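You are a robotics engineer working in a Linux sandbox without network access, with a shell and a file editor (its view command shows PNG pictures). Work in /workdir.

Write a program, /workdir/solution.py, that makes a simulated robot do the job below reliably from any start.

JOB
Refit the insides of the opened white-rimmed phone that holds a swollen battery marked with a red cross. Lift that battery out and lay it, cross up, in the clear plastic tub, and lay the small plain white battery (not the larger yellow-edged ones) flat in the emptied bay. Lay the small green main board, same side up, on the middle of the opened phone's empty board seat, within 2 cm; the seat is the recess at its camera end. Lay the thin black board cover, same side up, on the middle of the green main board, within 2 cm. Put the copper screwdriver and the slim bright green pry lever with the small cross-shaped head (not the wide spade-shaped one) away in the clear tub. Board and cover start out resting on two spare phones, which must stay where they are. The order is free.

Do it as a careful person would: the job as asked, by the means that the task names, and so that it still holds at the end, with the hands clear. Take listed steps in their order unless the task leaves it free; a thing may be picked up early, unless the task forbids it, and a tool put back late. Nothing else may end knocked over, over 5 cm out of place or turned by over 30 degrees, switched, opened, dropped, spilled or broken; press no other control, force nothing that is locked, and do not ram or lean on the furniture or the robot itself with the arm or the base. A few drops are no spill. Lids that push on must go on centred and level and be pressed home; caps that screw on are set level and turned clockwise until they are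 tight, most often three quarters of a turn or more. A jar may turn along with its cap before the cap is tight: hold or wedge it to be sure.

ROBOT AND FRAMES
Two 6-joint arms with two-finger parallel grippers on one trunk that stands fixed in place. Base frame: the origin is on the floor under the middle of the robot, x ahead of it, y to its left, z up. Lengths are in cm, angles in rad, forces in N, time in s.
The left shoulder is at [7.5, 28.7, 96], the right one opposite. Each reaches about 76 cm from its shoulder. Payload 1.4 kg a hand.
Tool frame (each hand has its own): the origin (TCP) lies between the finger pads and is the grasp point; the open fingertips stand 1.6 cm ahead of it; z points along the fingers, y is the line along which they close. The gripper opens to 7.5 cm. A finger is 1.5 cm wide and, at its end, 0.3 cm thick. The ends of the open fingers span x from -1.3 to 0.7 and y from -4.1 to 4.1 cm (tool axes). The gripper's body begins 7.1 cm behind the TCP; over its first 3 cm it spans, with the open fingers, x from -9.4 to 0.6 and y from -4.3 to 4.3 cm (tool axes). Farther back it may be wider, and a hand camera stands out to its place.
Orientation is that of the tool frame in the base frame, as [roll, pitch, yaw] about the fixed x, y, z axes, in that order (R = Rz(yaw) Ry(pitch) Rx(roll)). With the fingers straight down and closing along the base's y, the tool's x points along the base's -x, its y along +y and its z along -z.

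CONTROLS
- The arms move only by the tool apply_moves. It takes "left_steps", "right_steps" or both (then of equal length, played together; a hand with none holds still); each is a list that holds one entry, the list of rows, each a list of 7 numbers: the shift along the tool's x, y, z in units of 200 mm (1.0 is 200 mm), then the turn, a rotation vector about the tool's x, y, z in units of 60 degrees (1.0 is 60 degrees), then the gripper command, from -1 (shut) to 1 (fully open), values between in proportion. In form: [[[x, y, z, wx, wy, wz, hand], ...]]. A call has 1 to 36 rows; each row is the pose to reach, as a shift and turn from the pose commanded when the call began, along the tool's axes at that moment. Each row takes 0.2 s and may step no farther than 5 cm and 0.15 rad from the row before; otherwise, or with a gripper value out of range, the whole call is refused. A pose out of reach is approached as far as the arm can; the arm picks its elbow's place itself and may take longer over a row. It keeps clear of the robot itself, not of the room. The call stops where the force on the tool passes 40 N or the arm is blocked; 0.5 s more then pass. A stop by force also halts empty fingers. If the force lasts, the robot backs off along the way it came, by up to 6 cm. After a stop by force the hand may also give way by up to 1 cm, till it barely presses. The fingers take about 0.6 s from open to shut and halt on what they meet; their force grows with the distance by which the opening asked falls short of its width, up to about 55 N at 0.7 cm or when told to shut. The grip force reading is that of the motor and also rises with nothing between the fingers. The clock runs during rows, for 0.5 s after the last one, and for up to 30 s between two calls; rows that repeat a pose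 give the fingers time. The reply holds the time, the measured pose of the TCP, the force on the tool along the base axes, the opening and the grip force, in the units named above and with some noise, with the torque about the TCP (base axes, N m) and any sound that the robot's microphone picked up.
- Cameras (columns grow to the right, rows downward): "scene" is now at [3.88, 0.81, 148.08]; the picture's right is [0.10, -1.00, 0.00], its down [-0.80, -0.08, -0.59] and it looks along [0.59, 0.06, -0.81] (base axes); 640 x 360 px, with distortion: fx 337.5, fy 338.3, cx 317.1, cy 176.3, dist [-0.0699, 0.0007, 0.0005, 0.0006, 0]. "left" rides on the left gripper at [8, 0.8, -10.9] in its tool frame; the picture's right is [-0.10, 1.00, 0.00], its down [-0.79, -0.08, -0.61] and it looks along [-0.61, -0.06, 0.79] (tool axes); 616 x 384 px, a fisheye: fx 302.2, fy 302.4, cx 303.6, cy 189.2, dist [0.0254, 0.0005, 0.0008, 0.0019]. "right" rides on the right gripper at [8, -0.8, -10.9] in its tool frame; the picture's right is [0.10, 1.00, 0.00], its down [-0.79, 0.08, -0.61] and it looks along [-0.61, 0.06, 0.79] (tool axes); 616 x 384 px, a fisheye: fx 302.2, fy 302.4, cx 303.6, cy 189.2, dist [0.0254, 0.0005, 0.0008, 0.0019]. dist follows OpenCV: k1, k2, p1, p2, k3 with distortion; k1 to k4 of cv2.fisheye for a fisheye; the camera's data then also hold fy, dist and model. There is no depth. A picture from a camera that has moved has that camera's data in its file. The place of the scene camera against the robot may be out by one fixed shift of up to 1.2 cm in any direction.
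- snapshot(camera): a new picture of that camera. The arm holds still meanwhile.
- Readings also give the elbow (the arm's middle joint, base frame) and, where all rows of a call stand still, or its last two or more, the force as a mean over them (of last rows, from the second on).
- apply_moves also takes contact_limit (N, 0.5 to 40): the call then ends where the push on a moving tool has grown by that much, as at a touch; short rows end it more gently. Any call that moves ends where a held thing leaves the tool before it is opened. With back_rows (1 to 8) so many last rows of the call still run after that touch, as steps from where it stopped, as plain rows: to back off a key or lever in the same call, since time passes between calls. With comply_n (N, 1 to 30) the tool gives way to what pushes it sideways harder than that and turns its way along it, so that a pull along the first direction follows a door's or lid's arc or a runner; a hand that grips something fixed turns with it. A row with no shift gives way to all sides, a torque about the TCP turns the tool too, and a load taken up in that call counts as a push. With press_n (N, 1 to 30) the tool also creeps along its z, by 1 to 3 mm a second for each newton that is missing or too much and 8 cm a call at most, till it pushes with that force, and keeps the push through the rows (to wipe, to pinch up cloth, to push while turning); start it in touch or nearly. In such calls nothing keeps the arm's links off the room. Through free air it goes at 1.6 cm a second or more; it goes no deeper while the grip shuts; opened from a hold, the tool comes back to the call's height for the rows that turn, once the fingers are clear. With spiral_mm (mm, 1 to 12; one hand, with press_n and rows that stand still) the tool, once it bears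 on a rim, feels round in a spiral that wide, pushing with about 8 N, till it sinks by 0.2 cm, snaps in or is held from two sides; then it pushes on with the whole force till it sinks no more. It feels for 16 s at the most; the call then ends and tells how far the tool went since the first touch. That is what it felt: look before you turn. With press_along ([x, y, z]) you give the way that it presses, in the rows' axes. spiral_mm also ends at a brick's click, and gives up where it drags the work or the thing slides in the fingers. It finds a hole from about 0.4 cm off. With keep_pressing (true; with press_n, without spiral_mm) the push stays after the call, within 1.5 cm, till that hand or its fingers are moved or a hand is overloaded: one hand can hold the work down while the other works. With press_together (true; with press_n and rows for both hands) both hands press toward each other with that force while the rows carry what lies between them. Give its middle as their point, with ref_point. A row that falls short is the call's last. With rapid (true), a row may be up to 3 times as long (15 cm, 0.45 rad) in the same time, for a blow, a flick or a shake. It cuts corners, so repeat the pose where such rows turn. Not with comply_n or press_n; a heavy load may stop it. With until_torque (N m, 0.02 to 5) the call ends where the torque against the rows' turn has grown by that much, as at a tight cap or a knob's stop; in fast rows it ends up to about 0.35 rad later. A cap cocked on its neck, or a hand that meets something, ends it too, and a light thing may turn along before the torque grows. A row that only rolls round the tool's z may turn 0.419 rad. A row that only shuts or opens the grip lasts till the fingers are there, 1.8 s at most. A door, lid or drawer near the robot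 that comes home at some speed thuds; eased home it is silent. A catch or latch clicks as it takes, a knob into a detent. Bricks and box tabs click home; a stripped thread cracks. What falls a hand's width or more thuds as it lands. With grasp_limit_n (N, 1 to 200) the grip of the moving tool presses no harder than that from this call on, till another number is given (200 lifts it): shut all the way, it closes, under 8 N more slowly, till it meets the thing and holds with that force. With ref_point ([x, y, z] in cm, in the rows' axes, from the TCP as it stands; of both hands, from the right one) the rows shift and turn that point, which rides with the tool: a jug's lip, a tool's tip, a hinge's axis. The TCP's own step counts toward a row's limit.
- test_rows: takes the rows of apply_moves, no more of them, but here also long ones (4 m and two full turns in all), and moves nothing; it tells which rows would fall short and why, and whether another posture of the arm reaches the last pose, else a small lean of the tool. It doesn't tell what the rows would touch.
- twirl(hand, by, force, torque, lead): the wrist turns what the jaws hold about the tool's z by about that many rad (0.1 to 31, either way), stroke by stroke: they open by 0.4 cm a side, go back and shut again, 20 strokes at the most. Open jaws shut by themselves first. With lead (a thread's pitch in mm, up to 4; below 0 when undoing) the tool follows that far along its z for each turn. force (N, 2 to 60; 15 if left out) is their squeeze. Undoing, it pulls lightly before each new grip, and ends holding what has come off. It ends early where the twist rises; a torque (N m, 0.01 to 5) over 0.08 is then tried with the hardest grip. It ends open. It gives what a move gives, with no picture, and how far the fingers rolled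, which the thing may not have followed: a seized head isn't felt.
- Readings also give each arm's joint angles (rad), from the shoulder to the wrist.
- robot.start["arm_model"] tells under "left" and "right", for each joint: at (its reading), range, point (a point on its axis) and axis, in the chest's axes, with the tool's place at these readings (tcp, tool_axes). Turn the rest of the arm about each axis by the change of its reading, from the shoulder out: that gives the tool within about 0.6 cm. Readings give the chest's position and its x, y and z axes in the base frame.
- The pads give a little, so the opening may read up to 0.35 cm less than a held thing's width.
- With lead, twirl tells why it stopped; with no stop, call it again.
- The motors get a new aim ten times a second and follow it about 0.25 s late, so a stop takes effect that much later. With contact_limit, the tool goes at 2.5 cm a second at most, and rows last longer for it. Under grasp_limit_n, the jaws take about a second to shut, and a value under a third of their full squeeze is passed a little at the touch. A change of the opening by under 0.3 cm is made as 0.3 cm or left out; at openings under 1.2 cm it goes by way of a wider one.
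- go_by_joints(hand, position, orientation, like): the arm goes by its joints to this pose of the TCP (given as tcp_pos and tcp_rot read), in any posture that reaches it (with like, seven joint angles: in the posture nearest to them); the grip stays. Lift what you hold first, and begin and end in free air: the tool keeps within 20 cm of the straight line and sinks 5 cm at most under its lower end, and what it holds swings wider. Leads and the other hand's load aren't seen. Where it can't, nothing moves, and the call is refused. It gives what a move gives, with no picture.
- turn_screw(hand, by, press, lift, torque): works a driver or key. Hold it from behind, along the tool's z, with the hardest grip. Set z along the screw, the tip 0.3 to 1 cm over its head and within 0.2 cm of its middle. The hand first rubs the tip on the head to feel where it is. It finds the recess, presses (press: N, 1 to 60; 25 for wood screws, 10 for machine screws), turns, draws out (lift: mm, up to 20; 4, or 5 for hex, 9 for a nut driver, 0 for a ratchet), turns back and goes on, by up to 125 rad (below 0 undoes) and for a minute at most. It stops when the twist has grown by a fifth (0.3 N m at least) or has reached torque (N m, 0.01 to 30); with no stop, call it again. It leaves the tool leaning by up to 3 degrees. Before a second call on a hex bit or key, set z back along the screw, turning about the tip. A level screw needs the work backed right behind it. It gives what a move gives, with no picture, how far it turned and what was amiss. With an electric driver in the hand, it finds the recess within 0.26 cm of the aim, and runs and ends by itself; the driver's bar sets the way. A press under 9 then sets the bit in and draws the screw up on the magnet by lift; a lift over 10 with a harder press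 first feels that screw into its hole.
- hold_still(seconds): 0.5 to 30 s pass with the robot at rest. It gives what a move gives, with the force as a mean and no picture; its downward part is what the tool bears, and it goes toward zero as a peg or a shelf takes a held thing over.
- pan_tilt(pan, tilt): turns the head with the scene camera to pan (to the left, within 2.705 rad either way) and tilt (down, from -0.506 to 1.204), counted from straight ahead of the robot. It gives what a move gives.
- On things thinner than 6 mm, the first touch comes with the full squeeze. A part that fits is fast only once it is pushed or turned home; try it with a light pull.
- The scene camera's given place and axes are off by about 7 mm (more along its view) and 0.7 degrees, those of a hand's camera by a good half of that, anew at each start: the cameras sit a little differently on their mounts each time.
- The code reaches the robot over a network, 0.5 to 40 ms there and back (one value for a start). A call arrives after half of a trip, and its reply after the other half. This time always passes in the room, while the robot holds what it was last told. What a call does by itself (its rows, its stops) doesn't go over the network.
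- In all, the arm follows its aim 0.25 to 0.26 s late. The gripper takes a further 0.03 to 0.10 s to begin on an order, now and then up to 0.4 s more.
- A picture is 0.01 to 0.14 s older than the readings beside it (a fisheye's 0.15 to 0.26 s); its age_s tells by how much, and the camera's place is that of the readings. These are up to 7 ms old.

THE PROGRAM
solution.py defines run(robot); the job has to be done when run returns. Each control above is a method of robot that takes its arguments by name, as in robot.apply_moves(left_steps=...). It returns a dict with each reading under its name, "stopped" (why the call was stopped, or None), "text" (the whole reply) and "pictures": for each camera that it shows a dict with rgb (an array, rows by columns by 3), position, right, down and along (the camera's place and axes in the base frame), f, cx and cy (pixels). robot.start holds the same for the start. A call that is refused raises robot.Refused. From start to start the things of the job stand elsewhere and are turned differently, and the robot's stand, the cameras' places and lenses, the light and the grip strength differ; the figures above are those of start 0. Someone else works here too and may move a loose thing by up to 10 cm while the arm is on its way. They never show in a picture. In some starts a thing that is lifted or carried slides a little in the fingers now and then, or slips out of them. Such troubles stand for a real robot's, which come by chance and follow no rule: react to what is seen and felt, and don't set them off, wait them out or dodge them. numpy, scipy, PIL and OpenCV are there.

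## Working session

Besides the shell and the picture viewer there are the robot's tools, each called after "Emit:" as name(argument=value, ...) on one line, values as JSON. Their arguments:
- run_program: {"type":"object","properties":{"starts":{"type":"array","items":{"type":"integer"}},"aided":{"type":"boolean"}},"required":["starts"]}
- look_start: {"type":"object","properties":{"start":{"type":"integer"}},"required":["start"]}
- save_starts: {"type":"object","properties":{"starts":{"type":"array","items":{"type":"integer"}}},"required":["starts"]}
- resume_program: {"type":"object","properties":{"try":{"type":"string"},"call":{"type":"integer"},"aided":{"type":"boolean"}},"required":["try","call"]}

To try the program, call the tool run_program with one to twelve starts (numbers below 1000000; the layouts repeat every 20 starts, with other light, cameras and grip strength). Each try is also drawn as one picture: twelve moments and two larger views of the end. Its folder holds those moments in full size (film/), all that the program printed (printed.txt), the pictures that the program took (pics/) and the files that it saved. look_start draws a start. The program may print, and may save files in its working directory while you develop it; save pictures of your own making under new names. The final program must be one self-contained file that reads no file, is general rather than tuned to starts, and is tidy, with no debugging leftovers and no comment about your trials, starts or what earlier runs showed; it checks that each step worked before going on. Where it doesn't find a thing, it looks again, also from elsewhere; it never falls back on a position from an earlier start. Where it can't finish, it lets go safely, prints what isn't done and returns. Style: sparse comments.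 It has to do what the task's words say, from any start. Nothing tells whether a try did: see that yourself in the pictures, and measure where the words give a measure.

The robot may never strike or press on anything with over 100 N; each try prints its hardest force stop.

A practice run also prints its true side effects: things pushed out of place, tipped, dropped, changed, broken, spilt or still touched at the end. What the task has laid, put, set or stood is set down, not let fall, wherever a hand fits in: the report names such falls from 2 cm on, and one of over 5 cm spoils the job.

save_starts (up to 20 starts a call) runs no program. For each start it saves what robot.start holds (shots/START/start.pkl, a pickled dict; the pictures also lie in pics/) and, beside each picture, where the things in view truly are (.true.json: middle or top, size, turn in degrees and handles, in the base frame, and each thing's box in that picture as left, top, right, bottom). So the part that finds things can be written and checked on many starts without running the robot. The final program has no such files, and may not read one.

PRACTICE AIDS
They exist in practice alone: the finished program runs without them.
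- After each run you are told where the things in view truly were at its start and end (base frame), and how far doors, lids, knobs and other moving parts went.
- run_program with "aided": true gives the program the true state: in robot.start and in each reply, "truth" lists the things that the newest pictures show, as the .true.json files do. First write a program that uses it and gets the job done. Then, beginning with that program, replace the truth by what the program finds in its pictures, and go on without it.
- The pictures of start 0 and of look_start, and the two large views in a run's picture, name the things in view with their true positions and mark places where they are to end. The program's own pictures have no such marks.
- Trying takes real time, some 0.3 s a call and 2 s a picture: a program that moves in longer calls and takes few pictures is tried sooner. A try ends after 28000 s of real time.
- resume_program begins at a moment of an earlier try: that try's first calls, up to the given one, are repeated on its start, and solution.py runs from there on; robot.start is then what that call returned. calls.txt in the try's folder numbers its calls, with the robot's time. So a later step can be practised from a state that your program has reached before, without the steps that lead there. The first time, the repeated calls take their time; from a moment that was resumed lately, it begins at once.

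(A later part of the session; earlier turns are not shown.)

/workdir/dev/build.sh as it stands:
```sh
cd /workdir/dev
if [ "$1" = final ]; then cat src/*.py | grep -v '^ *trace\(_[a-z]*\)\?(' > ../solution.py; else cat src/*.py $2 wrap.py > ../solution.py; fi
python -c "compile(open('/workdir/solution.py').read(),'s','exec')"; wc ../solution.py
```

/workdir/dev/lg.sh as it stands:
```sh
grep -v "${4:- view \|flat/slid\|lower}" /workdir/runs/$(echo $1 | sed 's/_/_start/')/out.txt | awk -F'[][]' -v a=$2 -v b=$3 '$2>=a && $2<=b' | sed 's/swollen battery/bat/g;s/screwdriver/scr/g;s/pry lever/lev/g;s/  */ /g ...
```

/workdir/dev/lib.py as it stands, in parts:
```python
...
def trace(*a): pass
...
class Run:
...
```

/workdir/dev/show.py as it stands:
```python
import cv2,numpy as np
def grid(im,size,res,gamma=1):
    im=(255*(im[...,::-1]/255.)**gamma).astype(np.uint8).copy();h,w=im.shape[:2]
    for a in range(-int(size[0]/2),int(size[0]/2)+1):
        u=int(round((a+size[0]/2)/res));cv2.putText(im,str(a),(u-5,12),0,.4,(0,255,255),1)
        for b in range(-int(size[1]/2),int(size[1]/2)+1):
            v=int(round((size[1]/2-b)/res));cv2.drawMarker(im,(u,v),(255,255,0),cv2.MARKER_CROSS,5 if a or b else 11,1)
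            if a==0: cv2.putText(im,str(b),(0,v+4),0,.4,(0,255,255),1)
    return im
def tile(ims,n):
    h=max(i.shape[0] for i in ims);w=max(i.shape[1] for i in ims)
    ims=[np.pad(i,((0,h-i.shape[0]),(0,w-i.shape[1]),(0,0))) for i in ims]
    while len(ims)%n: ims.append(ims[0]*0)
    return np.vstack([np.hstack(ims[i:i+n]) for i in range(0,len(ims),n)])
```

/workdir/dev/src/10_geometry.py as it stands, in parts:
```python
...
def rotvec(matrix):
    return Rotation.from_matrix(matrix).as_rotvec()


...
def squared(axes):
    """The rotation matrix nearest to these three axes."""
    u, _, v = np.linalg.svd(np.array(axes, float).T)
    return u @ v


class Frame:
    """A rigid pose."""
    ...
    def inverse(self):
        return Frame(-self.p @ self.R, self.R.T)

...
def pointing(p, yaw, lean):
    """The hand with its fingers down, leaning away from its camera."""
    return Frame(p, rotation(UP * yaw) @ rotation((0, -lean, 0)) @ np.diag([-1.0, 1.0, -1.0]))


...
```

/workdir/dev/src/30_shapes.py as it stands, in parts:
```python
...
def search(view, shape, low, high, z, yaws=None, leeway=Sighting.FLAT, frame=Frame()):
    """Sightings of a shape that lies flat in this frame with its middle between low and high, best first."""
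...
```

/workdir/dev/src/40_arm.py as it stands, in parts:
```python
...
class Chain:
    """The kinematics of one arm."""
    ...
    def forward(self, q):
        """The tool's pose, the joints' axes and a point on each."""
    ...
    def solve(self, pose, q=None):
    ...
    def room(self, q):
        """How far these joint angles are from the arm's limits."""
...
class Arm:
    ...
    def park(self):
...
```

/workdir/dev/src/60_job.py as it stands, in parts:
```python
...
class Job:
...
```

View /workdir/runs/021_start12/film.png

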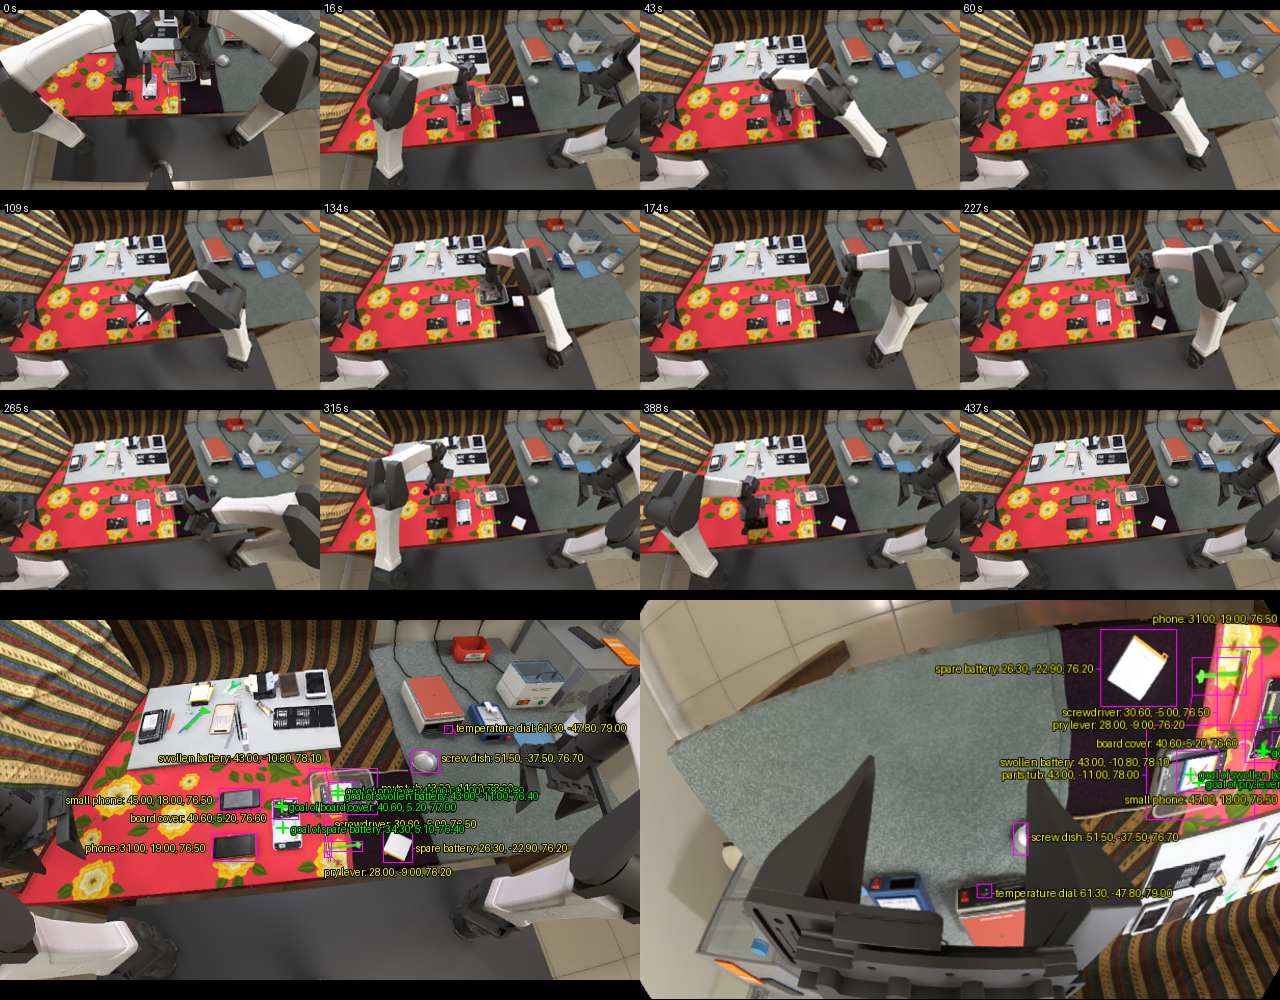

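```bash
cd /workdir/dev; grep -l "meet the robot" /workdir/runs/*/out.txt; grep -h "meet the robot" /workdir/runs/*/out.txt | cut -c1-200 | head -20; sh lg.sh 021_12 108 130 | head -30; cat lib.py | head -70
```

```text
/workdir/runs/021_start12/out.txt
[112] !! apply_moves None {'right hand out of reach, approached as far as the arm can': "row 1 (row 1: the arm would meet the robot's body; short by 0.4 cm and 0.0 rad)"}
[120] !! apply_moves None {'right hand out of reach, approached as far as the arm can': "row 1 (row 1: the arm would meet the robot's body; short by 0.5 cm and 0.0 rad)"}
[128] !! apply_moves None {'right hand out of reach, approached as far as the arm can': "row 1 (row 1: the arm would meet the robot's body; short by 0.5 cm and 0.0 rad)"}
[109] see white battery near 0.83 seen 1.0 [ 26.14 -23.79 76.03] yaw 145.36 tilt 0.0 true [26.3, -22.9, 76.2] [76.0, 76.4]
[109] FOUND white battery [ -9.44 -28.16 0.03] 0.0 False true [ -9.7 -27.9 0.2] [0. 0.4]
[109] plan white battery right 0.96 lean -7.0 width 5.8 phone [-1.87 -0.12 0.35] 0.0
[111] see white battery near 0.93 seen 1.0 [ 26.18 -23.78 76.06] yaw 145.51 tilt 0.0 true [26.3, -22.9, 76.2] [76.0, 76.4]
[112] !! apply_moves None {'right hand out of reach, approached as far as the arm can': "row 1 (row 1: the arm would meet the robo
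[112] TROUBLE white battery the right arm stopped short: None
[117] see white battery near 0.85 seen 1.0 [ 26.17 -23.79 75.97] yaw 145.39 tilt 0.0 true [26.3, -22.9, 76.2] [76.0, 76.4]
[117] FOUND white battery [ -9.41 -28.16 -0.03] 0.0 False true [ -9.7 -27.9 0.2] [0. 0.4]
[117] plan white battery right 2.66 lean -7.0 width 5.8 phone [-1.87 -0.12 0.35] 0.0
[119] see white battery near 0.89 seen 1.0 [ 26.19 -23.79 76.04] yaw 145.45 tilt 0.0 true [26.3, -22.9, 76.2] [76.0, 76.4]
[120] !! apply_moves None {'right hand out of reach, approached as far as the arm can': "row 1 (row 1: the arm would meet the robo
[120] TROUBLE white battery the right arm stopped short: None
[125] see white battery near 0.84 seen 1.0 [ 26.16 -23.79 76.01] yaw 145.56 tilt 0.0 true [26.3, -22.9, 76.2] [76.0, 76.4]
[125] FOUND white battery [ -9.42 -28.16 0.01] 0.0 False true [ -9.7 -27.9 0.2] [0. 0.4]
[125] plan white battery right 4.36 lean -7.0 width 5.8 phone [-1.87 -0.12 0.35] 0.0
[127] see white battery near 0.91 seen 1.0 [ 26.2 -23.79 76.05] yaw 145.5 tilt 0.0 true [26.3, -22.9, 76.2] [76.0, 76.4]
[128] !! apply_moves None {'right hand out of reach, approached as far as the arm can': "row 1 (row 1: the arm would meet the robo
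[128] TROUBLE white battery the right arm stopped short: None
import os
os.environ['OMP_NUM_THREADS']=os.environ['OPENBLAS_NUM_THREADS']='1'
import glob,pickle,sys,time,json
for _f in sorted(glob.glob('/workdir/dev/src/*.py')): exec(compile(open(_f).read(),_f,'exec'))
np.set_printoptions(precision=2,suppress=True,linewidth=200)
from show import grid as gridded, tile
def ortho(v,pose,size,res,z=0,g=1):
    a=np.arange(-size[0]/2,size[0]/2+1e-6,res);b=np.arange(-size[1]/2,size[1]/2+1e-6,res);A,B=np.meshgrid(a,-b)
    return gridded(np.clip(sample(v.rgb,v.project(pose(np.stack([A,B,A*0+z],-1))),cv2.INTER_CUBIC),0,255),size,res,g)
def layout(s):
    T={}
    for f in glob.glob(f'/workdir/shots/{s%20}/pics/*.true.json'):
        for t in json.load(open(f))['things']:
            if 'centre' in t and 'yaw' in t:T[t['name']]=t
    c=T['opened phone']['centre']
    T['small phone']=dict(centre=[c[0]+9,c[1]+13,76.5],size=[5.9,11.6,1],yaw=0,foot_top_z=[76,77])
    return T
def true_solids(T):
    out=[]
    for n,t in T.items():
        s=t['size'][:2] if n!='screwdriver' else [1,13]
        out.append(lying(*t['centre'][:2],0,np.radians(t['yaw']))([(a*(s[0]/2+.7),b*(s[1]/2+.7),z) for a in(-1,1) for b in(-1,1) for z in(76,t['foot_top_z'][1])]))
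    return out
NAMES={'phone':('opened phone',90,0),'tub':('parts tub',0,0),'swollen battery':('swollen battery',90,-.22),'white battery':('spare battery',90,-.22),'main board':('main board',0,0),'board cover':('board cover',90,0),'screwdriver':('screwdriver',90,-.4),'pry lever':('pry lever',-90,0),'spare phone':('small phone',90,0)}
def true_pose(T,n):
    k,dy,dx=NAMES[n];t=T[k];f=lying(*t['centre'][:2],{'screwdriver':76.2,'swollen battery':76.35}.get(n,t['foot_top_z'][0]),np.radians(t['yaw']+dy));return f@Frame((dx,0,0))
def overlay(s,size=None,res=.02,g=.8):
    sh=s.shape;size=size or tuple(np.ceil(sh.size[:2]+1.5));v=s.view;z=np.median(sh.points[:,2])
    im=ortho(v,s.pose,size,res,z,g)
    P,_=sh.edges(s.pose,v.pose,0);inv=s.pose.inverse();P=inv(P);c=inv(v.pose.p);P=c+(P-c)*((z-c[2])/(P[:,2]-c[2]))[:,None]
    for p,m,w in zip(P,s.marks,s.shown): cv2.circle(im,(int(round((p[0]+size[0]/2)/res)),int(round((size[1]/2-p[1])/res))),2,(128,128,128) if not w else (0,255,0) if m>.5 else (255,0,255),-1)
    return im
def segments(sh):
    key=np.c_[sh.out[:,:2].round(2),sh.channel,sh.sign,(sh.points*sh.out).sum(1).round(2),sh.points[:,2]]
    return np.r_[0,np.cumsum(abs(np.diff(key,axis=0)).max(1)>1e-3)]
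def regress(sights,minn=1):
    sh=sights[0].shape;seg=segments(sh);rows=[]
    for s in sights:
        v=s.view;px=norm(s.pose.p-v.pose.p)/v.focal[0]
        P,ac,off,st,shown=s.measure(px,3.5);out=sh.out@s.pose.R.T;u=v.project(P)
        a=((v.project(P+1e-3*out)-u)*ac).sum(1)*1e3;b=((v.project(P+1e-3*s.pose.R[:,2])-u)*ac).sum(1)*1e3
        wall=(((v.pose.p-P)*out).sum(1)>0)&(sh.foot!=sh.points[:,2])
        rows.append(np.c_[seg,a,b*~wall,b*wall,off,st*shown])
    R=np.vstack(rows);o=[]
    for k in range(seg.max()+1):
        r=R[R[:,0]==k];x=np.zeros(3);m=seg==k
        if m.sum()<minn:continue
        for _ in range(8):
            w=r[:,5]/(1+(r[:,4]-r[:,1:4]@x)**2)/m.sum();x=np.linalg.solve((r[:,1:4].T*w)@r[:,1:4]+np.diag([1,8,8]),(r[:,1:4].T*w)@r[:,4])
        o.append('c%d%+d(%.2f %.2f %.2f)n(%.1f %.1f): d%+.2f z%+.2f f%+.2f s%.1f'%(sh.channel[m][0],sh.sign[m][0],*sh.points[m].mean(0),*sh.out[m][0,:2],*x,r[:,5].mean()))
    for i in range(0,len(o),3):print('  '+' | '.join(o[i:i+3]))

def trace(*a): pass
trace_view=trace_sighting=trace;DEG=np.array([1,1,1,57.3,57.3,57.3])
def unpack(t): return None if t is None else Frame(*t)
class Run:
    def __init__(s,name):
        s.name=name;d=f'/workdir/runs/{name}/';s.L=pickle.load(open(d+'log.pkl','rb'));s.N=pickle.load(open(d+'notes.pkl','rb'))
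        s.views={n[1]:n for n in s.N if n[0]=='view'};s.sights=[n for n in s.N if n[0]=='sight']
    def view(s,i):
        n=s.views[i];v=View(s.L[i][2]['pictures'][n[2]]);v=v.without(gripper_solids(n[5]),4,unpack(n[4]));v.pose=unpack(n[3]);v.gap=n[5];v.mount=unpack(n[4]);v.load=unpack(n[8]);v.poses={k:unpack(p) for k,p in n[7].items()};return v
    def truth(s,i):
        t=s.L[i][2].get('truth') or [];return {x['name']:x for x in (t if isinstance(t,list) else t['things']) if 'centre' in x}
    def sight(s,i,name): return unpack([n for n in s.sights if n[1]==i and n[2]==name][0][3])
def parts(s): return [round(float(x),2) for x in [s.marks[s.shown].mean() if s.shown.any() else 0]+[s.colour_fit(c) for c in sorted(set(s.shape.colour))]]
def crop(s,k=4,pad=12,g=.7):
    v=s.view;P,_=s.shape.edges(s.pose,v.pose,0);u=v.project(P);lo=np.maximum(np.floor(u.min(0)-pad),0).astype(int);hi=np.ceil(u.max(0)+pad).astype(int)
    im=(255*(v.rgb[lo[1]:hi[1],lo[0]:hi[0],::-1]/255)**g).astype(np.uint8);im=cv2.resize(im,None,fx=k,fy=k,interpolation=cv2.INTER_CUBIC)
    for p,m,w in zip((u-lo+.5)*k-.5,s.marks,s.shown): cv2.circle(im,(int(round(p[0])),int(round(p[1]))),2,(128,128,128) if not w else (0,255,0) if m>.5 else (255,0,255),-1)
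    return im
```

```bash
cd /workdir/dev; cat src/10_geometry.py; grep -n "test_rows" *.py | head
```

```text
"""Refit an opened phone: swap its battery, lay in board and cover, stow two tools.

Lengths are in cm, angles in rad, forces in N.
"""
from collections import defaultdict, namedtuple
from contextlib import suppress
from copy import copy
from dataclasses import dataclass, replace
from functools import partial
from itertools import product

import cv2
import numpy as np
from scipy.spatial.transform import Rotation

TABLE = 76.0
UP = np.array([0.0, 0.0, 1.0])
SIDE = {"left": 1, "right": -1}
TOOLS = ("screwdriver", "pry lever")
PLATES = ("swollen battery", "white battery", "main board", "board cover")
FULL_GAP = 7.5
# Midway between the two fingertip corners that face the hand camera (tool frame).
TIP = np.array([0.6, 0.0, 1.6])
# Tolerances of a hand's pose, in the order of miss().
FINE = np.array([0.07, 0.07, 0.15, 0.012, 0.02, 0.01])
CENTRED = np.array([0.3, 0.1, 0.3, 0.007, 0.02, 0.025])
ASTRIDE = np.array([0.7, 0.25, 0.4, 0.02, 0.03, 0.04])
ROUGH = np.array([0.3, 0.3, 0.4, 0.02, 0.03, 0.04])


class Failed(Exception):
    """A step did not work."""


class Unreachable(Failed):
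    def __init__(self, name):
        super().__init__(f"no hand can take the {name} to its place")


class Lost(Failed):
    def __init__(self, name):
        super().__init__(f"the {name} is not where it was")
        self.thing = name


# ---------------------------------------------------------------- geometry

def rotation(vector):
    return cv2.Rodrigues(np.asarray(vector, float))[0]


def rotvec(matrix):
    return Rotation.from_matrix(matrix).as_rotvec()


def wrap(angle, period=2 * np.pi):
    return (angle + period / 2) % period - period / 2


def norm(vectors):
    return np.linalg.norm(vectors, axis=-1)


def squared(axes):
    """The rotation matrix nearest to these three axes."""
    u, _, v = np.linalg.svd(np.array(axes, float).T)
    return u @ v


class Frame:
    """A rigid pose."""

    def __init__(self, p=(0, 0, 0), R=None):
        self.p = np.array(p, float)
        self.R = np.eye(3) if R is None else R

    def __matmul__(self, other):
        return Frame(self(other.p), self.R @ other.R)

    def __call__(self, points):
        return np.asarray(points, float) @ self.R.T + self.p

    def inverse(self):
        return Frame(-self.p @ self.R, self.R.T)

    def shifted(self, shift):
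        return Frame(self.p + shift, self.R)

    def nudged(self, step):
        return Frame(self.p + step[:3], rotation(step[3:]) @ self.R)

    def step_to(self, other):
        return np.r_[other.p - self.p, rotvec(other.R @ self.R.T)]

    @property
    def yaw(self):
        return np.arctan2(self.R[1, 0] - self.R[0, 1], self.R[0, 0] + self.R[1, 1])

    @property
    def tilt(self):
        return np.arccos(np.clip(self.R[2, 2], -1, 1))


def lying(x, y, z, yaw=0.0):
    return Frame((x, y, z), rotation(UP * yaw))


def pointing(p, yaw, lean):
    """The hand with its fingers down, leaning away from its camera."""
    return Frame(p, rotation(UP * yaw) @ rotation((0, -lean, 0)) @ np.diag([-1.0, 1.0, -1.0]))


def depth_inside(points, pose, size, radius=0.7):
    """How far points lie inside the rounded outline of a thing, seen from above."""
    beyond = abs(pose.inverse()(points)[..., :2]) - size[:2] / 2 + radius
    return radius - norm(np.maximum(beyond, 0)) - np.minimum(beyond.max(-1), 0)


def tip_height(hand):
    return hand([TIP, TIP * (-1, 1, 1)])[:, 2].min()


def miss(hand, goal):
    """The fingertips' step to their goal, along and about the heading, the closing line and the vertical."""
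    across = goal.R[:, 1] * (1, 1, 0)
    step = [goal(TIP) - hand(TIP), hand.step_to(goal)[3:]]
    return (step @ squared([np.cross(across, UP), across, UP])).ravel()
```

```bash
cd /workdir/dev; cat > sb.py <<'E'
from lib import *
r=Run('021_start12'); st=r.L[0][2]
ch=Chain(st['arm_model']['right'],Frame(st['chest position'],squared(st['chest axes'])))
print(ch.low,ch.high)
for i in (110,112,118,120):
    n,kw,rep=r.L[i]; q=np.array(rep['right_joint angles'])[ch.used]
    t,a,p=ch.forward(q); print(i,n,q,rep['right_tcp_pos'],rep['right_tcp_rot'],rep['right_elbow'],len(kw['right_steps'][0])); print(p)
print(r.L[112][2]['text'][:1500])
E
python sb.py; cat exp_base.py | head -30
```

```text
[-2.58 -1.54  0.03 -1.54  0.03 -2.06] [3.02 2.06 3.05 1.54 3.11 2.06]
110 apply_moves [ 0.62 -0.1   2.61  0.62  1.68 -1.92] [26.12, -22.88, 82.64] [3.121, -0.107, -0.604] [5.38, -30.39, 122.29] 32
[[  5.99 -30.    91.91]
 [  7.62 -28.83  96.  ]
 [  5.37 -30.44 122.26]
 [ 21.13 -19.18 106.1 ]
 [ 24.44 -16.82  98.77]
 [ 21.49 -19.39  95.19]]
112 apply_moves [ 0.62 -0.09  2.62  0.6   1.68 -1.92] [26.05, -22.94, 82.17] [3.117, -0.107, -0.602] [5.7, -30.22, 122.3] 7
[[  5.99 -30.    91.91]
 [  7.62 -28.84  96.  ]
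 [  5.71 -30.2  122.3 ]
 [ 21.13 -19.2  105.65]
 [ 24.43 -16.85  98.3 ]
 [ 21.47 -19.43  94.74]]
118 apply_moves [ 0.63 -0.1   2.61  0.61  1.68 -1.91] [26.01, -22.88, 82.48] [3.115, -0.108, -0.606] [5.61, -30.32, 122.29] 32
[[  5.99 -30.    91.91]
 [  7.62 -28.82  96.  ]
 [  5.56 -30.31 122.28]
 [ 21.11 -19.05 105.91]
 [ 24.38 -16.69  98.56]
 [ 21.44 -19.3   95.01]]
120 apply_moves [ 0.63 -0.08  2.62  0.6   1.68 -1.92] [26.06, -22.81, 82.15] [3.114, -0.108, -0.599] [5.9, -30.11, 122.3] 7
[[  5.99 -30.    91.91]
 [  7.62 -28.82  96.  ]
 [  5.86 -30.09 122.31]
 [ 21.17 -18.99 105.62]
 [ 24.43 -16.63  98.27]
 [ 21.49 -19.24  94.72]]
clock: 265.3
left_tcp_pos: [22.07, 44.1, 100.02]
left_tcp_rot: [3.133, -0.004, -2.84]
left_contact_force: [0.6, -1.0, -0.2]
left_moment: [0.05, 0.0, 0.05]
left_finger_gap: 7.46
left_grasp_force: 0.1
left_joint angles: [-0.644, -0.065, 0.0, 1.808, 1.398, 1.58, -0.344]
left_elbow: [6.17, 30.2, 122.31]
right_tcp_pos: [26.05, -22.94, 82.17]
right_tcp_rot: [3.117, -0.107, -0.602]
right_contact_force: [-0.7, -0.3, 1.4]
right_moment: [0.04, 0.03, 0.0]
right_finger_gap: 6.6
right_grasp_force: 0.1
right_joint angles: [0.62, -0.089, 0.0, 2.621, 0.597, 1.679, -1.92]
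right_elbow: [5.7, -30.22, 122.3]
right hand out of reach, approached as far as the arm can: row 1 (row 1: the arm would meet the robot's body; short by 0.4 cm and 0.0 rad)
right joints allow a turn about the tool's z of: [4.363, 0.0]
chest position: [0.0, 0.0, 96.0]
chest axes: [[1.0, 0.0, 0.0], [0.0, 1.0, 0.0], [0.0, 0.0, 1.0]]
head pan, tilt: [-0.099, 1.052]
import pickle,time
np.set_printoptions(precision=2,suppress=True,linewidth=200)
LOG=[]
class A:
    def __init__(s,robot,h):
        s.robot=robot;s.h=h;st=robot.start;s.k=Kin(st['arm_model'][h],np.array(st['chest position']));s.read(st);s.cp,s.cR=s.p,s.R;s.g=1.
    def read(s,r):
        s.r=r;s.p=np.array(r[s.h+'_tcp_pos']);s.R=Rot.from_euler('xyz',r[s.h+'_tcp_rot']).as_matrix();s.q=np.array(r[s.h+'_joint angles']);s.F=np.array(r.get(s.h+'_mean force',r[s.h+'_contact_force']))
    def lean(s,p,yaw,l0=0):
        for l in range(l0,60,2):
            R=down(yaw,-np.radians(l));q,e=s.k.ik(np.array(p,float),R)
            if e<.1 and q[3]>.35 and q[4]<1.45: return R
    def move(s,p,R,step=3,hold=1,tag='',**kw):
        p=np.array(p,float);n=max(1,int(np.ceil(max(np.linalg.norm(p-s.cp)/step,np.linalg.norm(logR(s.cR.T@R))/.12))))
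        d=np.r_[s.cR.T@(p-s.cp)/20,logR(s.cR.T@R)/(np.pi/3)]
        r=s.robot.apply_moves(**{s.h+'_steps':[[list(map(float,d*min(1,(i+1)/n)))+[s.g] for i in range(n+hold)]]},**kw)
        s.cp,s.cR=p,R;s.read(r)
        print(tag,s.h[0],p,s.p-p,np.degrees(logR(s.R@R.T)).round(1),'F',s.F.round(1),'fk',round(np.linalg.norm(s.k.fk(s.q)[0]-s.p),2),r['stopped'],[k+str(v) for k,v in r.items() if k not in s.robot.start and 'mean' not in k and 'allow' not in k])
        return r
    def snap(s,tag=''):
        r=s.robot.snapshot(camera=s.h);r['read']=s.r;r['tag']=tag;LOG.append(r);print('pic',len(LOG)-1)
def truth(r):
    t=r['truth'];return {x['name']:x for x in (t if isinstance(t,list) else t['things']) if 'centre' in x}
```

```bash
cd /workdir/dev; cat > exp8.py <<'E'


def _exp(self):
    b = self.bench; res = []
    for arm in b.arms: arm.park()
    arm = b.arms[1]; ch = arm.chain; origin = ch.forward(arm.command)[0].inverse()
    for y, lean, yaw, z in product((-45, -30, -22, -12, 0), (-0.25, 0, 0.4), np.radians([-120, -80, -40, 0, 40, 80, 120, 150]), (77.6, 85)):
        if z > 80 and lean: continue
        qs = []; q = None; xs = []
        for x in range(38, 11, -1):
            q2 = ch.solve(pointing((x, y, z), yaw, lean), q)
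            if ch.room(q2) > 0.03: q = q2; qs.append(q); xs.append(x)
        if len(qs) < 3: continue
        way = list(np.linspace(arm.command, qs[0], 7)[1:-1]) + qs
        steps = [origin @ ch.forward(q)[0] for q in way]
        rows = [np.r_[s.p / 20, rotvec(s.R) * 3 / np.pi, 1].tolist() for s in steps]
        try: r = self.robot.robot.test_rows(right_steps=[rows])
        except self.robot.Refused as e: trace('refused', e); continue
        res.append((y, lean, yaw, z, xs, qs, r['text']))
    pickle.dump(res, open('probe.pkl', 'wb')); print(len(res))
Job.run = _exp
E
sh build.sh dev exp8.py
```

```text
 1768 10712 87128 ../solution.py
```

Emit:
run_program(starts=[12], aided=true)

```text
start 12: the program ran to its end; ended at 10 s after 131 calls; force stops 0; side effects: none; picture: runs/022_start12/film.png
truly, at the start (base frame, cm): screwdriver middle [30.6, -5.0, 76.5], turned -92.0 degrees; parts tub middle [43.0, -11.0, 78.0], turned -90.0 degrees; pry lever middle [28.0, -9.0, 76.2], turned 0.0 degrees; swollen battery middle [34.4, 4.9, 76.8], turned -90.0 degrees; parts tub top [43.0, -11.0, 76.4], turned -90.0 degrees; spare battery middle [38.8, -25.7, 76.2], turned 84.0 degrees; battery bay top [34.1, 4.9, 76.4], turned -90.0 degrees; main board middle [45.9, 15.6, 77.1], turned 165.0 degrees; board cover seat top [40.4, 5.0, 76.5], turned -90.0 degrees; board cover middle [31.0, 19.0, 77.1], turned -90.0 degrees; speaker module middle [29.7, 5.0, 76.6], turned -90.0 degrees; swivel cap middle [24.7, -5.0, 77.0], turned to 0.0 degrees (shut 0.0, open 360.0); small phone frame middle [42.1, -11.2, 76.7], turned -2.0 degrees; small phone frame middle [43.6, -11.3, 77.4], turned 3.0 degrees; opened phone middle [36.0, 5.0, 76.4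], turned -90.0 degrees; phone middle [31.0, 19.0, 76.5], turned 0.0 degrees
truly, at the end (base frame, cm): screwdriver middle [30.6, -5.0, 76.5], turned -92.0 degrees; parts tub middle [43.0, -11.0, 78.0], turned -90.0 degrees; pry lever middle [28.0, -9.0, 76.2], turned 0.0 degrees; swollen battery middle [34.4, 4.9, 76.8], turned -90.0 degrees; parts tub top [43.0, -11.0, 76.4], turned -90.0 degrees; spare battery middle [38.8, -25.7, 76.2], turned 84.0 degrees; battery bay top [34.1, 4.9, 76.4], turned -90.0 degrees; main board middle [45.9, 15.6, 77.1], turned 165.0 degrees; board cover seat top [40.4, 5.0, 76.5], turned -90.0 degrees; board cover middle [31.0, 19.0, 77.1], turned -90.0 degrees; phone middle [31.0, 19.0, 76.5], turned 0.0 degrees; screw dish middle [51.5, -37.5, 76.7], turned -90.0 degrees; small phone middle [45.0, 18.0, 76.5], turned 0.0 degrees; temperature dial middle [61.3, -47.8, 79.0], turned to 0.0 degrees (shut 0.0, open 120.0)
truly, parts that move: swivel cap turns from 0 (shut) to 360 (open) degrees: 0 at the start, 0 to 0 on the way, 0 at the end; temperature dial turns from 0 (shut) to 120 (open) degrees: 0 at the start, 0 to 0 on the way, 0 at the end
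129
Not done: swollen battery, screwdriver, pry lever, white battery, main board, board cover
```

```bash
cd /workdir/dev; cat > sb2.py <<'E'
from lib import *
R=pickle.load(open('/workdir/runs/022_start12/probe.pkl','rb'))
for r in (R[0],R[40],R[70]): print(r[:4],r[4][0],r[4][-1],repr(r[6][:900]))
E
python sb2.py
```

```text
(-45, -0.25, np.float64(-2.0943951023931953), 77.6) 38 12 "right hand would fall short: row 22, 23, 24, 25, 26, 27, 28, 29, 30, 31, 32 (row 22: the arm would meet the robot's body; short by 0.6 cm and 0.0 rad; no clear posture reaches the last pose from here; it does with the tool turned by [0.454, -0.262, 0.0] rad about the base axes)"
(-30, 0, np.float64(0.6981317007977318), 85) 38 12 "right hand would fall short: row 25, 26, 27, 28, 29, 30, 31, 32 (row 25: the arm would meet the robot's body; short by 0.7 cm and 0.0 rad; no clear posture reaches the last pose from here)"
(-22, 0, np.float64(2.6179938779914944), 85) 25 12 "right hand would fall short: row 11, 12, 13, 14, 15, 16, 17, 18, 19 (row 11: the arm would meet the robot's body; short by 0.9 cm and 0.0 rad; no clear posture reaches the last pose from here)"
```

```bash
cd /workdir/dev; cat > sb2.py <<'E'
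from lib import *
import re
R=pickle.load(open('/workdir/runs/022_start12/probe.pkl','rb'))
st=pickle.load(open('/workdir/runs/022_start12/log.pkl','rb'))[0][2]
ch=Chain(st['arm_model']['right'],Frame(st['chest position'],squared(st['chest axes'])))
D=[]
for y,lean,yaw,z,xs,qs,t in R:
    m=re.search(r'short: row ([\d, ]+) \(row \d+: (.*?);',t)
    if not m: D.append((y,lean,yaw,z,None,qs[-1],xs[-1]));continue
    rows=[int(a) for a in m[1].split(',')]; n=len(xs)+5
    if n not in rows: D.append((y,lean,yaw,z,None,qs[-1],xs[-1]));continue
    k=n
    while k-1 in rows:k-=1
    i=max(k-6,0); D.append((y,lean,yaw,z,m[2][-12:] if k==rows[0] else '?',qs[i],xs[i]))
if __name__=='__main__':
  for y,lean,yaw,z,why,q,x in D:
    if z>80: continue
    t,a,p=ch.forward(q)
    print(y,lean,round(np.degrees(yaw)),x,why,q[:4],'wrist',p[4].round(0),'bulge',t((-9.4,0,-8.6)).round(0))
E
python sb2.py | sed "s/robot's body/B/;s/  */ /g" | head -110
```

```text
-45 -0.25 -120 22 B [-1.08 0.37 2.39 0.51] wrist [ 20. -56. 92.] bulge [ 16. -55. 84.]
-45 -0.25 -80 12 None [-1.26 0.38 2.39 0.62] wrist [ 15. -57. 92.] bulge [ 14. -56. 84.]
-45 -0.25 -40 13 B [-0.99 0.38 2.4 0.61] wrist [ 22. -54. 92.] bulge [ 22. -52. 84.]
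-45 -0.25 0 16 B [-0.68 0.35 2.44 0.55] wrist [ 27. -47. 92.] bulge [ 27. -45. 84.]
-45 -0.25 40 19 B [-0.46 0.27 2.55 0.42] wrist [ 29. -41. 92.] bulge [ 28. -38. 84.]
-45 -0.25 80 22 B [-0.37 0.16 2.72 0.22] wrist [ 27. -38. 93.] bulge [ 24. -34. 84.]
-45 0 -120 22 B [-0.94 0.23 2.5 0.41] wrist [ 22. -52. 94.] bulge [ 17. -53. 86.]
-45 0 -80 12 B [-1.23 0.14 2.62 0.38] wrist [ 14. -53. 94.] bulge [ 14. -54. 86.]
-45 0 -40 15 B [-0.96 0.18 2.57 0.39] wrist [ 21. -51. 94.] bulge [ 22. -51. 86.]
-45 0 0 16 B [-0.81 0.15 2.6 0.38] wrist [ 23. -48. 94.] bulge [ 25. -45. 86.]
-45 0 40 20 B [-0.61 0.17 2.59 0.39] wrist [ 27. -44. 94.] bulge [ 27. -39. 86.]
-45 0 80 22 B [-0.57 0.12 2.64 0.38] wrist [ 26. -43. 94.] bulge [ 24. -36. 86.]
-45 0.4 -120 22 B [-0.64 0.15 2.58 0.36] wrist [ 26. -45. 95.] bulge [ 19. -50. 89.]
-45 0.4 -80 22 B [-0.68 0.05 2.72 0.06] wrist [ 25. -45. 96.] bulge [ 23. -50. 89.]
-45 0.4 -40 28 B [-0.59 0.18 2.58 -0.02] wrist [ 29. -45. 96.] bulge [ 32. -48. 89.]
-45 0.4 0 19 B [-0.96 0. 2.76 0.14] wrist [ 19. -48. 96.] bulge [ 24. -45. 89.]
-45 0.4 40 22 B [-0.86 0.17 2.56 0.41] wrist [ 23. -50. 95.] bulge [ 26. -42. 89.]
-45 0.4 80 32 None [-0.6 0.48 2.11 0.73] wrist [ 35. -50. 94.] bulge [ 33. -40. 89.]
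-30 -0.25 -120 26 B [-0.43 0.12 2.76 0.23] wrist [ 25. -39. 93.] bulge [ 20. -40. 84.]
-30 -0.25 -80 22 B [-0.44 0.22 2.64 0.43] wrist [ 27. -40. 92.] bulge [ 24. -41. 84.]
-30 -0.25 -40 19 B [-0.27 0.26 2.58 0.53] wrist [ 29. -36. 92.] bulge [ 28. -37. 84.]
-30 -0.25 0 17 B [0. 0.25 2.6 0.54] wrist [ 29. -30. 92.] bulge [ 28. -30. 84.]
-30 -0.25 40 19 B [0.27 0.26 2.58 0.53] wrist [ 29. -24. 92.] bulge [ 28. -23. 84.]
-30 -0.25 80 22 B [0.44 0.22 2.64 0.43] wrist [ 27. -20. 92.] bulge [ 24. -19. 84.]
-30 -0.25 120 26 B [0.43 0.12 2.76 0.23] wrist [ 25. -21. 93.] bulge [ 20. -20. 84.]
-30 0 -120 26 B [-0.21 0.07 2.71 0.37] wrist [ 28. -35. 94.] bulge [ 21. -38. 86.]
-30 0 -80 22 B [-0.25 0.04 2.74 0.36] wrist [ 27. -35. 94.] bulge [ 24. -39. 86.]
-30 0 -40 20 B [-0.16 0.05 2.73 0.36] wrist [ 27. -33. 94.] bulge [ 27. -36. 86.]
-30 0 0 20 B [0. 0.08 2.7 0.37] wrist [ 28. -30. 94.] bulge [ 29. -30. 86.]
-30 0 40 20 B [0.16 0.05 2.73 0.36] wrist [ 27. -27. 94.] bulge [ 27. -24. 86.]
-30 0 80 22 B [0.25 0.04 2.74 0.36] wrist [ 27. -25. 94.] bulge [ 24. -21. 86.]
-30 0 120 26 B [0.21 0.07 2.71 0.37] wrist [ 28. -25. 94.] bulge [ 21. -22. 86.]
-30 0.4 -80 22 B [ 0.15 -0.05 2.8 0.38] wrist [ 25. -27. 95.] bulge [ 23. -35. 89.]
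-30 0.4 -40 28 B [0.08 0.06 2.71 0.08] wrist [ 30. -28. 96.] bulge [ 32. -33. 89.]
-30 0.4 0 30 B [ 0. 0.09 2.69 -0.04] wrist [ 31. -30. 96.] bulge [ 35. -30. 89.]
-30 0.4 40 26 B [-0.09 -0.01 2.79 0.08] wrist [ 28. -32. 96.] bulge [ 30. -27. 89.]
-30 0.4 80 22 B [-0.15 -0.05 2.8 0.38] wrist [ 25. -33. 95.] bulge [ 23. -25. 89.]
-22 -0.25 -80 22 B [-0.01 0.14 2.74 0.31] wrist [ 27. -30. 92.] bulge [ 24. -33. 84.]
-22 -0.25 -40 19 B [0.13 0.23 2.62 0.46] wrist [ 29. -27. 92.] bulge [ 28. -29. 84.]
-22 -0.25 0 16 B [0.41 0.26 2.58 0.53] wrist [ 28. -20. 92.] bulge [ 27. -22. 84.]
-22 -0.25 40 19 B [0.6 0.36 2.43 0.6 ] wrist [ 29. -14. 92.] bulge [ 28. -15. 84.]
-22 -0.25 80 22 B [0.75 0.36 2.43 0.56] wrist [ 26. -11. 92.] bulge [ 24. -11. 84.]
-22 -0.25 120 26 B [0.77 0.27 2.55 0.38] wrist [ 25. -12. 92.] bulge [ 20. -12. 84.]
-22 -0.25 150 28 B [0.69 0.16 2.71 0.18] wrist [ 24. -15. 93.] bulge [ 18. -16. 84.]
-22 0 -80 22 B [0.22 0.03 2.75 0.36] wrist [ 27. -25. 94.] bulge [ 24. -31. 86.]
-22 0 -40 20 B [0.29 0.07 2.71 0.37] wrist [ 27. -24. 94.] bulge [ 27. -28. 86.]
-22 0 0 18 B [0.45 0.07 2.7 0.37] wrist [ 26. -20. 94.] bulge [ 27. -22. 86.]
-22 0 40 20 B [0.56 0.14 2.62 0.38] wrist [ 27. -17. 94.] bulge [ 27. -16. 86.]
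-22 0 80 22 B [0.63 0.15 2.6 0.38] wrist [ 26. -15. 94.] bulge [ 24. -13. 86.]
-22 0 120 26 B [0.59 0.17 2.58 0.39] wrist [ 27. -16. 94.] bulge [ 21. -14. 86.]
-22 0 150 25 B [0.59 0.07 2.7 0.37] wrist [ 24. -18. 94.] bulge [ 17. -17. 86.]
-22 0.4 -80 22 B [0.59 0.11 2.63 0.56] wrist [ 25. -17. 94.] bulge [ 23. -27. 89.]
-22 0.4 -40 28 B [0.44 0.15 2.59 0.23] wrist [ 30. -19. 95.] bulge [ 32. -25. 89.]
-22 0.4 0 30 B [ 0.36 0.14 2.63 -0. ] wrist [ 31. -21. 96.] bulge [ 35. -22. 89.]
-22 0.4 40 26 B [ 0.34 0.02 2.77 -0.02] wrist [ 28. -22. 96.] bulge [ 30. -19. 89.]
-22 0.4 80 22 B [ 0.35 -0.06 2.82 0.18] wrist [ 25. -23. 95.] bulge [ 23. -17. 89.]
-22 0.4 120 24 B [0.3 0.14 2.6 0.5 ] wrist [ 29. -23. 94.] bulge [ 21. -17. 89.]
-12 -0.25 -80 22 B [0.51 0.19 2.68 0.19] wrist [ 27. -18. 93.] bulge [ 24. -23. 84.]
-12 -0.25 -40 19 B [0.58 0.31 2.5 0.41] wrist [ 29. -15. 92.] bulge [ 28. -19. 84.]
-12 -0.25 0 16 B [0.78 0.4 2.36 0.57] wrist [27. -9. 92.] bulge [ 27. -12. 84.]
-12 -0.25 40 19 B [0.88 0.54 2.12 0.73] wrist [28. -4. 92.] bulge [28. -5. 84.]
-12 -0.25 80 22 B [0.98 0.56 2.07 0.74] wrist [26. -1. 92.] bulge [24. -1. 84.]
-12 -0.25 120 26 B [1.01 0.49 2.19 0.58] wrist [24. -1. 92.] bulge [20. -2. 84.]
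-12 -0.25 150 28 B [0.98 0.38 2.38 0.37] wrist [23. -5. 93.] bulge [18. -6. 84.]
-12 0 -80 24 None [0.63 0.23 2.5 0.41] wrist [ 28. -14. 94.] bulge [ 26. -21. 86.]
-12 0 -40 20 B [0.72 0.22 2.51 0.41] wrist [ 26. -12. 94.] bulge [ 27. -18. 86.]
-12 0 0 16 B [0.9 0.22 2.51 0.41] wrist [23. -9. 94.] bulge [ 25. -12. 86.]
-12 0 40 20 B [0.88 0.34 2.34 0.46] wrist [26. -6. 94.] bulge [27. -6. 86.]
-12 0 80 22 B [0.93 0.36 2.3 0.47] wrist [25. -5. 94.] bulge [24. -3. 86.]
-12 0 120 26 B [0.89 0.37 2.29 0.48] wrist [26. -5. 94.] bulge [21. -4. 86.]
-12 0 150 27 B [0.87 0.32 2.36 0.45] wrist [26. -7. 94.] bulge [19. -7. 86.]
-12 0.4 -40 28 B [0.77 0.35 2.31 0.45] wrist [29. -8. 95.] bulge [ 32. -15. 89.]
-12 0.4 0 30 B [0.7 0.3 2.39 0.13] wrist [ 30. -10. 96.] bulge [ 35. -12. 89.]
-12 0.4 40 26 B [ 0.74 0.19 2.57 -0.02] wrist [ 27. -11. 96.] bulge [30. -9. 89.]
-12 0.4 80 22 B [0.79 0.12 2.65 0.04] wrist [ 24. -12. 96.] bulge [23. -7. 89.]
-12 0.4 120 24 B [0.69 0.25 2.45 0.37] wrist [ 28. -12. 95.] bulge [21. -7. 89.]
-12 0.4 150 24 B [0.7 0.33 2.33 0.62] wrist [ 29. -11. 94.] bulge [19. -9. 89.]
0 -0.25 -80 35 None [0.62 0.65 1.9 0.48] wrist [40. -6. 93.] bulge [ 37. -11. 84.]
0 -0.25 -40 19 B [0.9 0.51 2.16 0.47] wrist [28. -2. 93.] bulge [28. -7. 84.]
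0 -0.25 0 16 B [1.02 0.64 1.92 0.71] wrist [26. 3. 92.] bulge [27. -0. 84.]
0 -0.25 40 19 B [1.07 0.82 1.59 0.96] wrist [27. 9. 92.] bulge [28. 7. 84.]
0 -0.25 80 22 B [1.14 0.88 1.48 1.03] wrist [25. 12. 92.] bulge [24. 11. 84.]
0 -0.25 120 26 B [1.17 0.8 1.62 0.87] wrist [23. 11. 92.] bulge [20. 10. 84.]
0 -0.25 150 28 B [1.16 0.67 1.86 0.64] wrist [22. 8. 93.] bulge [18. 6. 84.]
0 0 -40 20 B [1. 0.49 2.11 0.55] wrist [26. 1. 94.] bulge [27. -6. 86.]
0 0 0 16 B [1.12 0.51 2.06 0.57] wrist [22. 4. 94.] bulge [25. -0. 86.]
0 0 40 20 B [1.08 0.63 1.86 0.65] wrist [25. 6. 94.] bulge [27. 6. 86.]
0 0 80 22 B [1.12 0.66 1.8 0.68] wrist [24. 8. 94.] bulge [24. 9. 86.]
0 0 120 26 B [1.09 0.66 1.8 0.68] wrist [26. 7. 94.] bulge [21. 8. 86.]
0 0 150 27 B [1.08 0.61 1.89 0.64] wrist [25. 6. 94.] bulge [19. 5. 86.]
0 0.4 -40 28 B [1. 0.64 1.82 0.74] wrist [28. 5. 94.] bulge [32. -3. 89.]
0 0.4 0 30 B [0.95 0.56 1.96 0.38] wrist [30. 3. 96.] bulge [35. -0. 89.]
0 0.4 40 27 B [0.98 0.47 2.14 0.15] wrist [27. 1. 96.] bulge [31. 3. 89.]
0 0.4 80 22 B [1.06 0.4 2.26 0.11] wrist [23. 1. 96.] bulge [23. 5. 89.]
0 0.4 120 24 B [0.97 0.49 2.09 0.39] wrist [27. 1. 95.] bulge [21. 5. 89.]
0 0.4 150 24 B [0.96 0.56 1.95 0.66] wrist [28. 2. 94.] bulge [19. 3. 89.]
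```

```bash
cd /workdir/dev; cat > sb3.py <<'E'
from sb2 import *
def ok(h,P,x0,z0):
    p=h(P); return ((p[:,0]>x0)|(p[:,2]>z0)).all()
for P,x0,z0 in (([(9,-3,-11),(9,3,-11),(0,-6,-8),(0,6,-8),(-9.4,-5.5,-8),(-9.4,5.5,-8)],17,87.5),([(9,-3,-11),(9,3,-11),(0,-6,-8),(0,6,-8),(-9,-6,-8),(-9,6,-8)],18,87.5)):
  out=[]
  for y,lean,yaw,z,why,q,x in D:
    if y not in(-12,0,-30) or not why:continue
    lim=next((a for a in np.arange(40,5,-.5) if not ok(pointing((a,y,z),yaw,lean),P,x0,z0)),0)
    out.append('%d %.2f %d z%d:%d/%.1f'%(y,lean,round(np.degrees(yaw)),z,x,lim))
  print(' | '.join(o for o in out if not o.startswith('0')));print()
E
python sb3.py
```

```text
-30 -0.25 -120 z77:26/27.0 | -30 -0.25 -80 z77:22/22.5 | -30 -0.25 -40 z77:19/19.0 | -30 -0.25 0 z77:17/15.0 | -30 -0.25 40 z77:19/19.0 | -30 -0.25 80 z77:22/22.5 | -30 -0.25 120 z77:26/27.0 | -30 0.00 -120 z77:26/26.0 | -30 0.00 -120 z85:21/0.0 | -30 0.00 -80 z77:22/22.5 | -30 0.00 -80 z85:20/0.0 | -30 0.00 -40 z77:20/20.5 | -30 0.00 -40 z85:19/0.0 | -30 0.00 0 z77:20/17.0 | -30 0.00 0 z85:22/0.0 | -30 0.00 40 z77:20/20.5 | -30 0.00 40 z85:19/0.0 | -30 0.00 80 z77:22/22.5 | -30 0.00 80 z85:20/0.0 | -30 0.00 120 z77:26/26.0 | -30 0.00 120 z85:21/0.0 | -30 0.40 -80 z77:22/23.0 | -30 0.40 -40 z77:28/28.5 | -30 0.40 0 z77:30/29.5 | -30 0.40 40 z77:26/28.5 | -30 0.40 80 z77:22/23.0 | -12 -0.25 -80 z77:22/22.5 | -12 -0.25 -40 z77:19/19.0 | -12 -0.25 0 z77:16/15.0 | -12 -0.25 40 z77:19/19.0 | -12 -0.25 80 z77:22/22.5 | -12 -0.25 120 z77:26/27.0 | -12 -0.25 150 z77:28/29.0 | -12 0.00 -40 z77:20/20.5 | -12 0.00 -40 z85:19/0.0 | -12 0.00 0 z77:16/17.0 | -12 0.00 0 z85:16/0.0 | -12 0.00 40 z77:20/20.5 | -12 0.00 40 z85:19/0.0 | -12 0.00 80 z77:22/22.5 | -12 0.00 80 z85:20/0.0 | -12 0.00 120 z77:26/26.0 | -12 0.00 120 z85:21/0.0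 | -12 0.00 150 z77:27/27.5 | -12 0.00 150 z85:20/0.0 | -12 0.40 -40 z77:28/28.5 | -12 0.40 0 z77:30/29.5 | -12 0.40 40 z77:26/28.5 | -12 0.40 80 z77:22/23.0 | -12 0.40 120 z77:24/20.5 | -12 0.40 150 z77:24/17.0

-30 -0.25 -120 z77:26/28.5 | -30 -0.25 -80 z77:22/23.5 | -30 -0.25 -40 z77:19/20.0 | -30 -0.25 0 z77:17/16.0 | -30 -0.25 40 z77:19/20.0 | -30 -0.25 80 z77:22/23.5 | -30 -0.25 120 z77:26/28.5 | -30 0.00 -120 z77:26/27.5 | -30 0.00 -120 z85:21/0.0 | -30 0.00 -80 z77:22/23.5 | -30 0.00 -80 z85:20/0.0 | -30 0.00 -40 z77:20/21.5 | -30 0.00 -40 z85:19/0.0 | -30 0.00 0 z77:20/18.0 | -30 0.00 0 z85:22/0.0 | -30 0.00 40 z77:20/21.5 | -30 0.00 40 z85:19/0.0 | -30 0.00 80 z77:22/23.5 | -30 0.00 80 z85:20/0.0 | -30 0.00 120 z77:26/27.5 | -30 0.00 120 z85:21/0.0 | -30 0.40 -80 z77:22/24.0 | -30 0.40 -40 z77:28/29.5 | -30 0.40 0 z77:30/30.5 | -30 0.40 40 z77:26/29.5 | -30 0.40 80 z77:22/24.0 | -12 -0.25 -80 z77:22/23.5 | -12 -0.25 -40 z77:19/20.0 | -12 -0.25 0 z77:16/16.0 | -12 -0.25 40 z77:19/20.0 | -12 -0.25 80 z77:22/23.5 | -12 -0.25 120 z77:26/28.5 | -12 -0.25 150 z77:28/30.0 | -12 0.00 -40 z77:20/21.5 | -12 0.00 -40 z85:19/0.0 | -12 0.00 0 z77:16/18.0 | -12 0.00 0 z85:16/0.0 | -12 0.00 40 z77:20/21.5 | -12 0.00 40 z85:19/0.0 | -12 0.00 80 z77:22/23.5 | -12 0.00 80 z85:20/0.0 | -12 0.00 120 z77:26/27.5 | -12 0.00 120 z85:21/0.0 | -12 0.00 150 z77:27/28.5 | -12 0.00 150 z85:20/0.0 | -12 0.40 -40 z77:28/29.5 | -12 0.40 0 z77:30/30.5 | -12 0.40 40 z77:26/29.5 | -12 0.40 80 z77:22/24.0 | -12 0.40 120 z77:24/21.5 | -12 0.40 150 z77:24/18.0
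```

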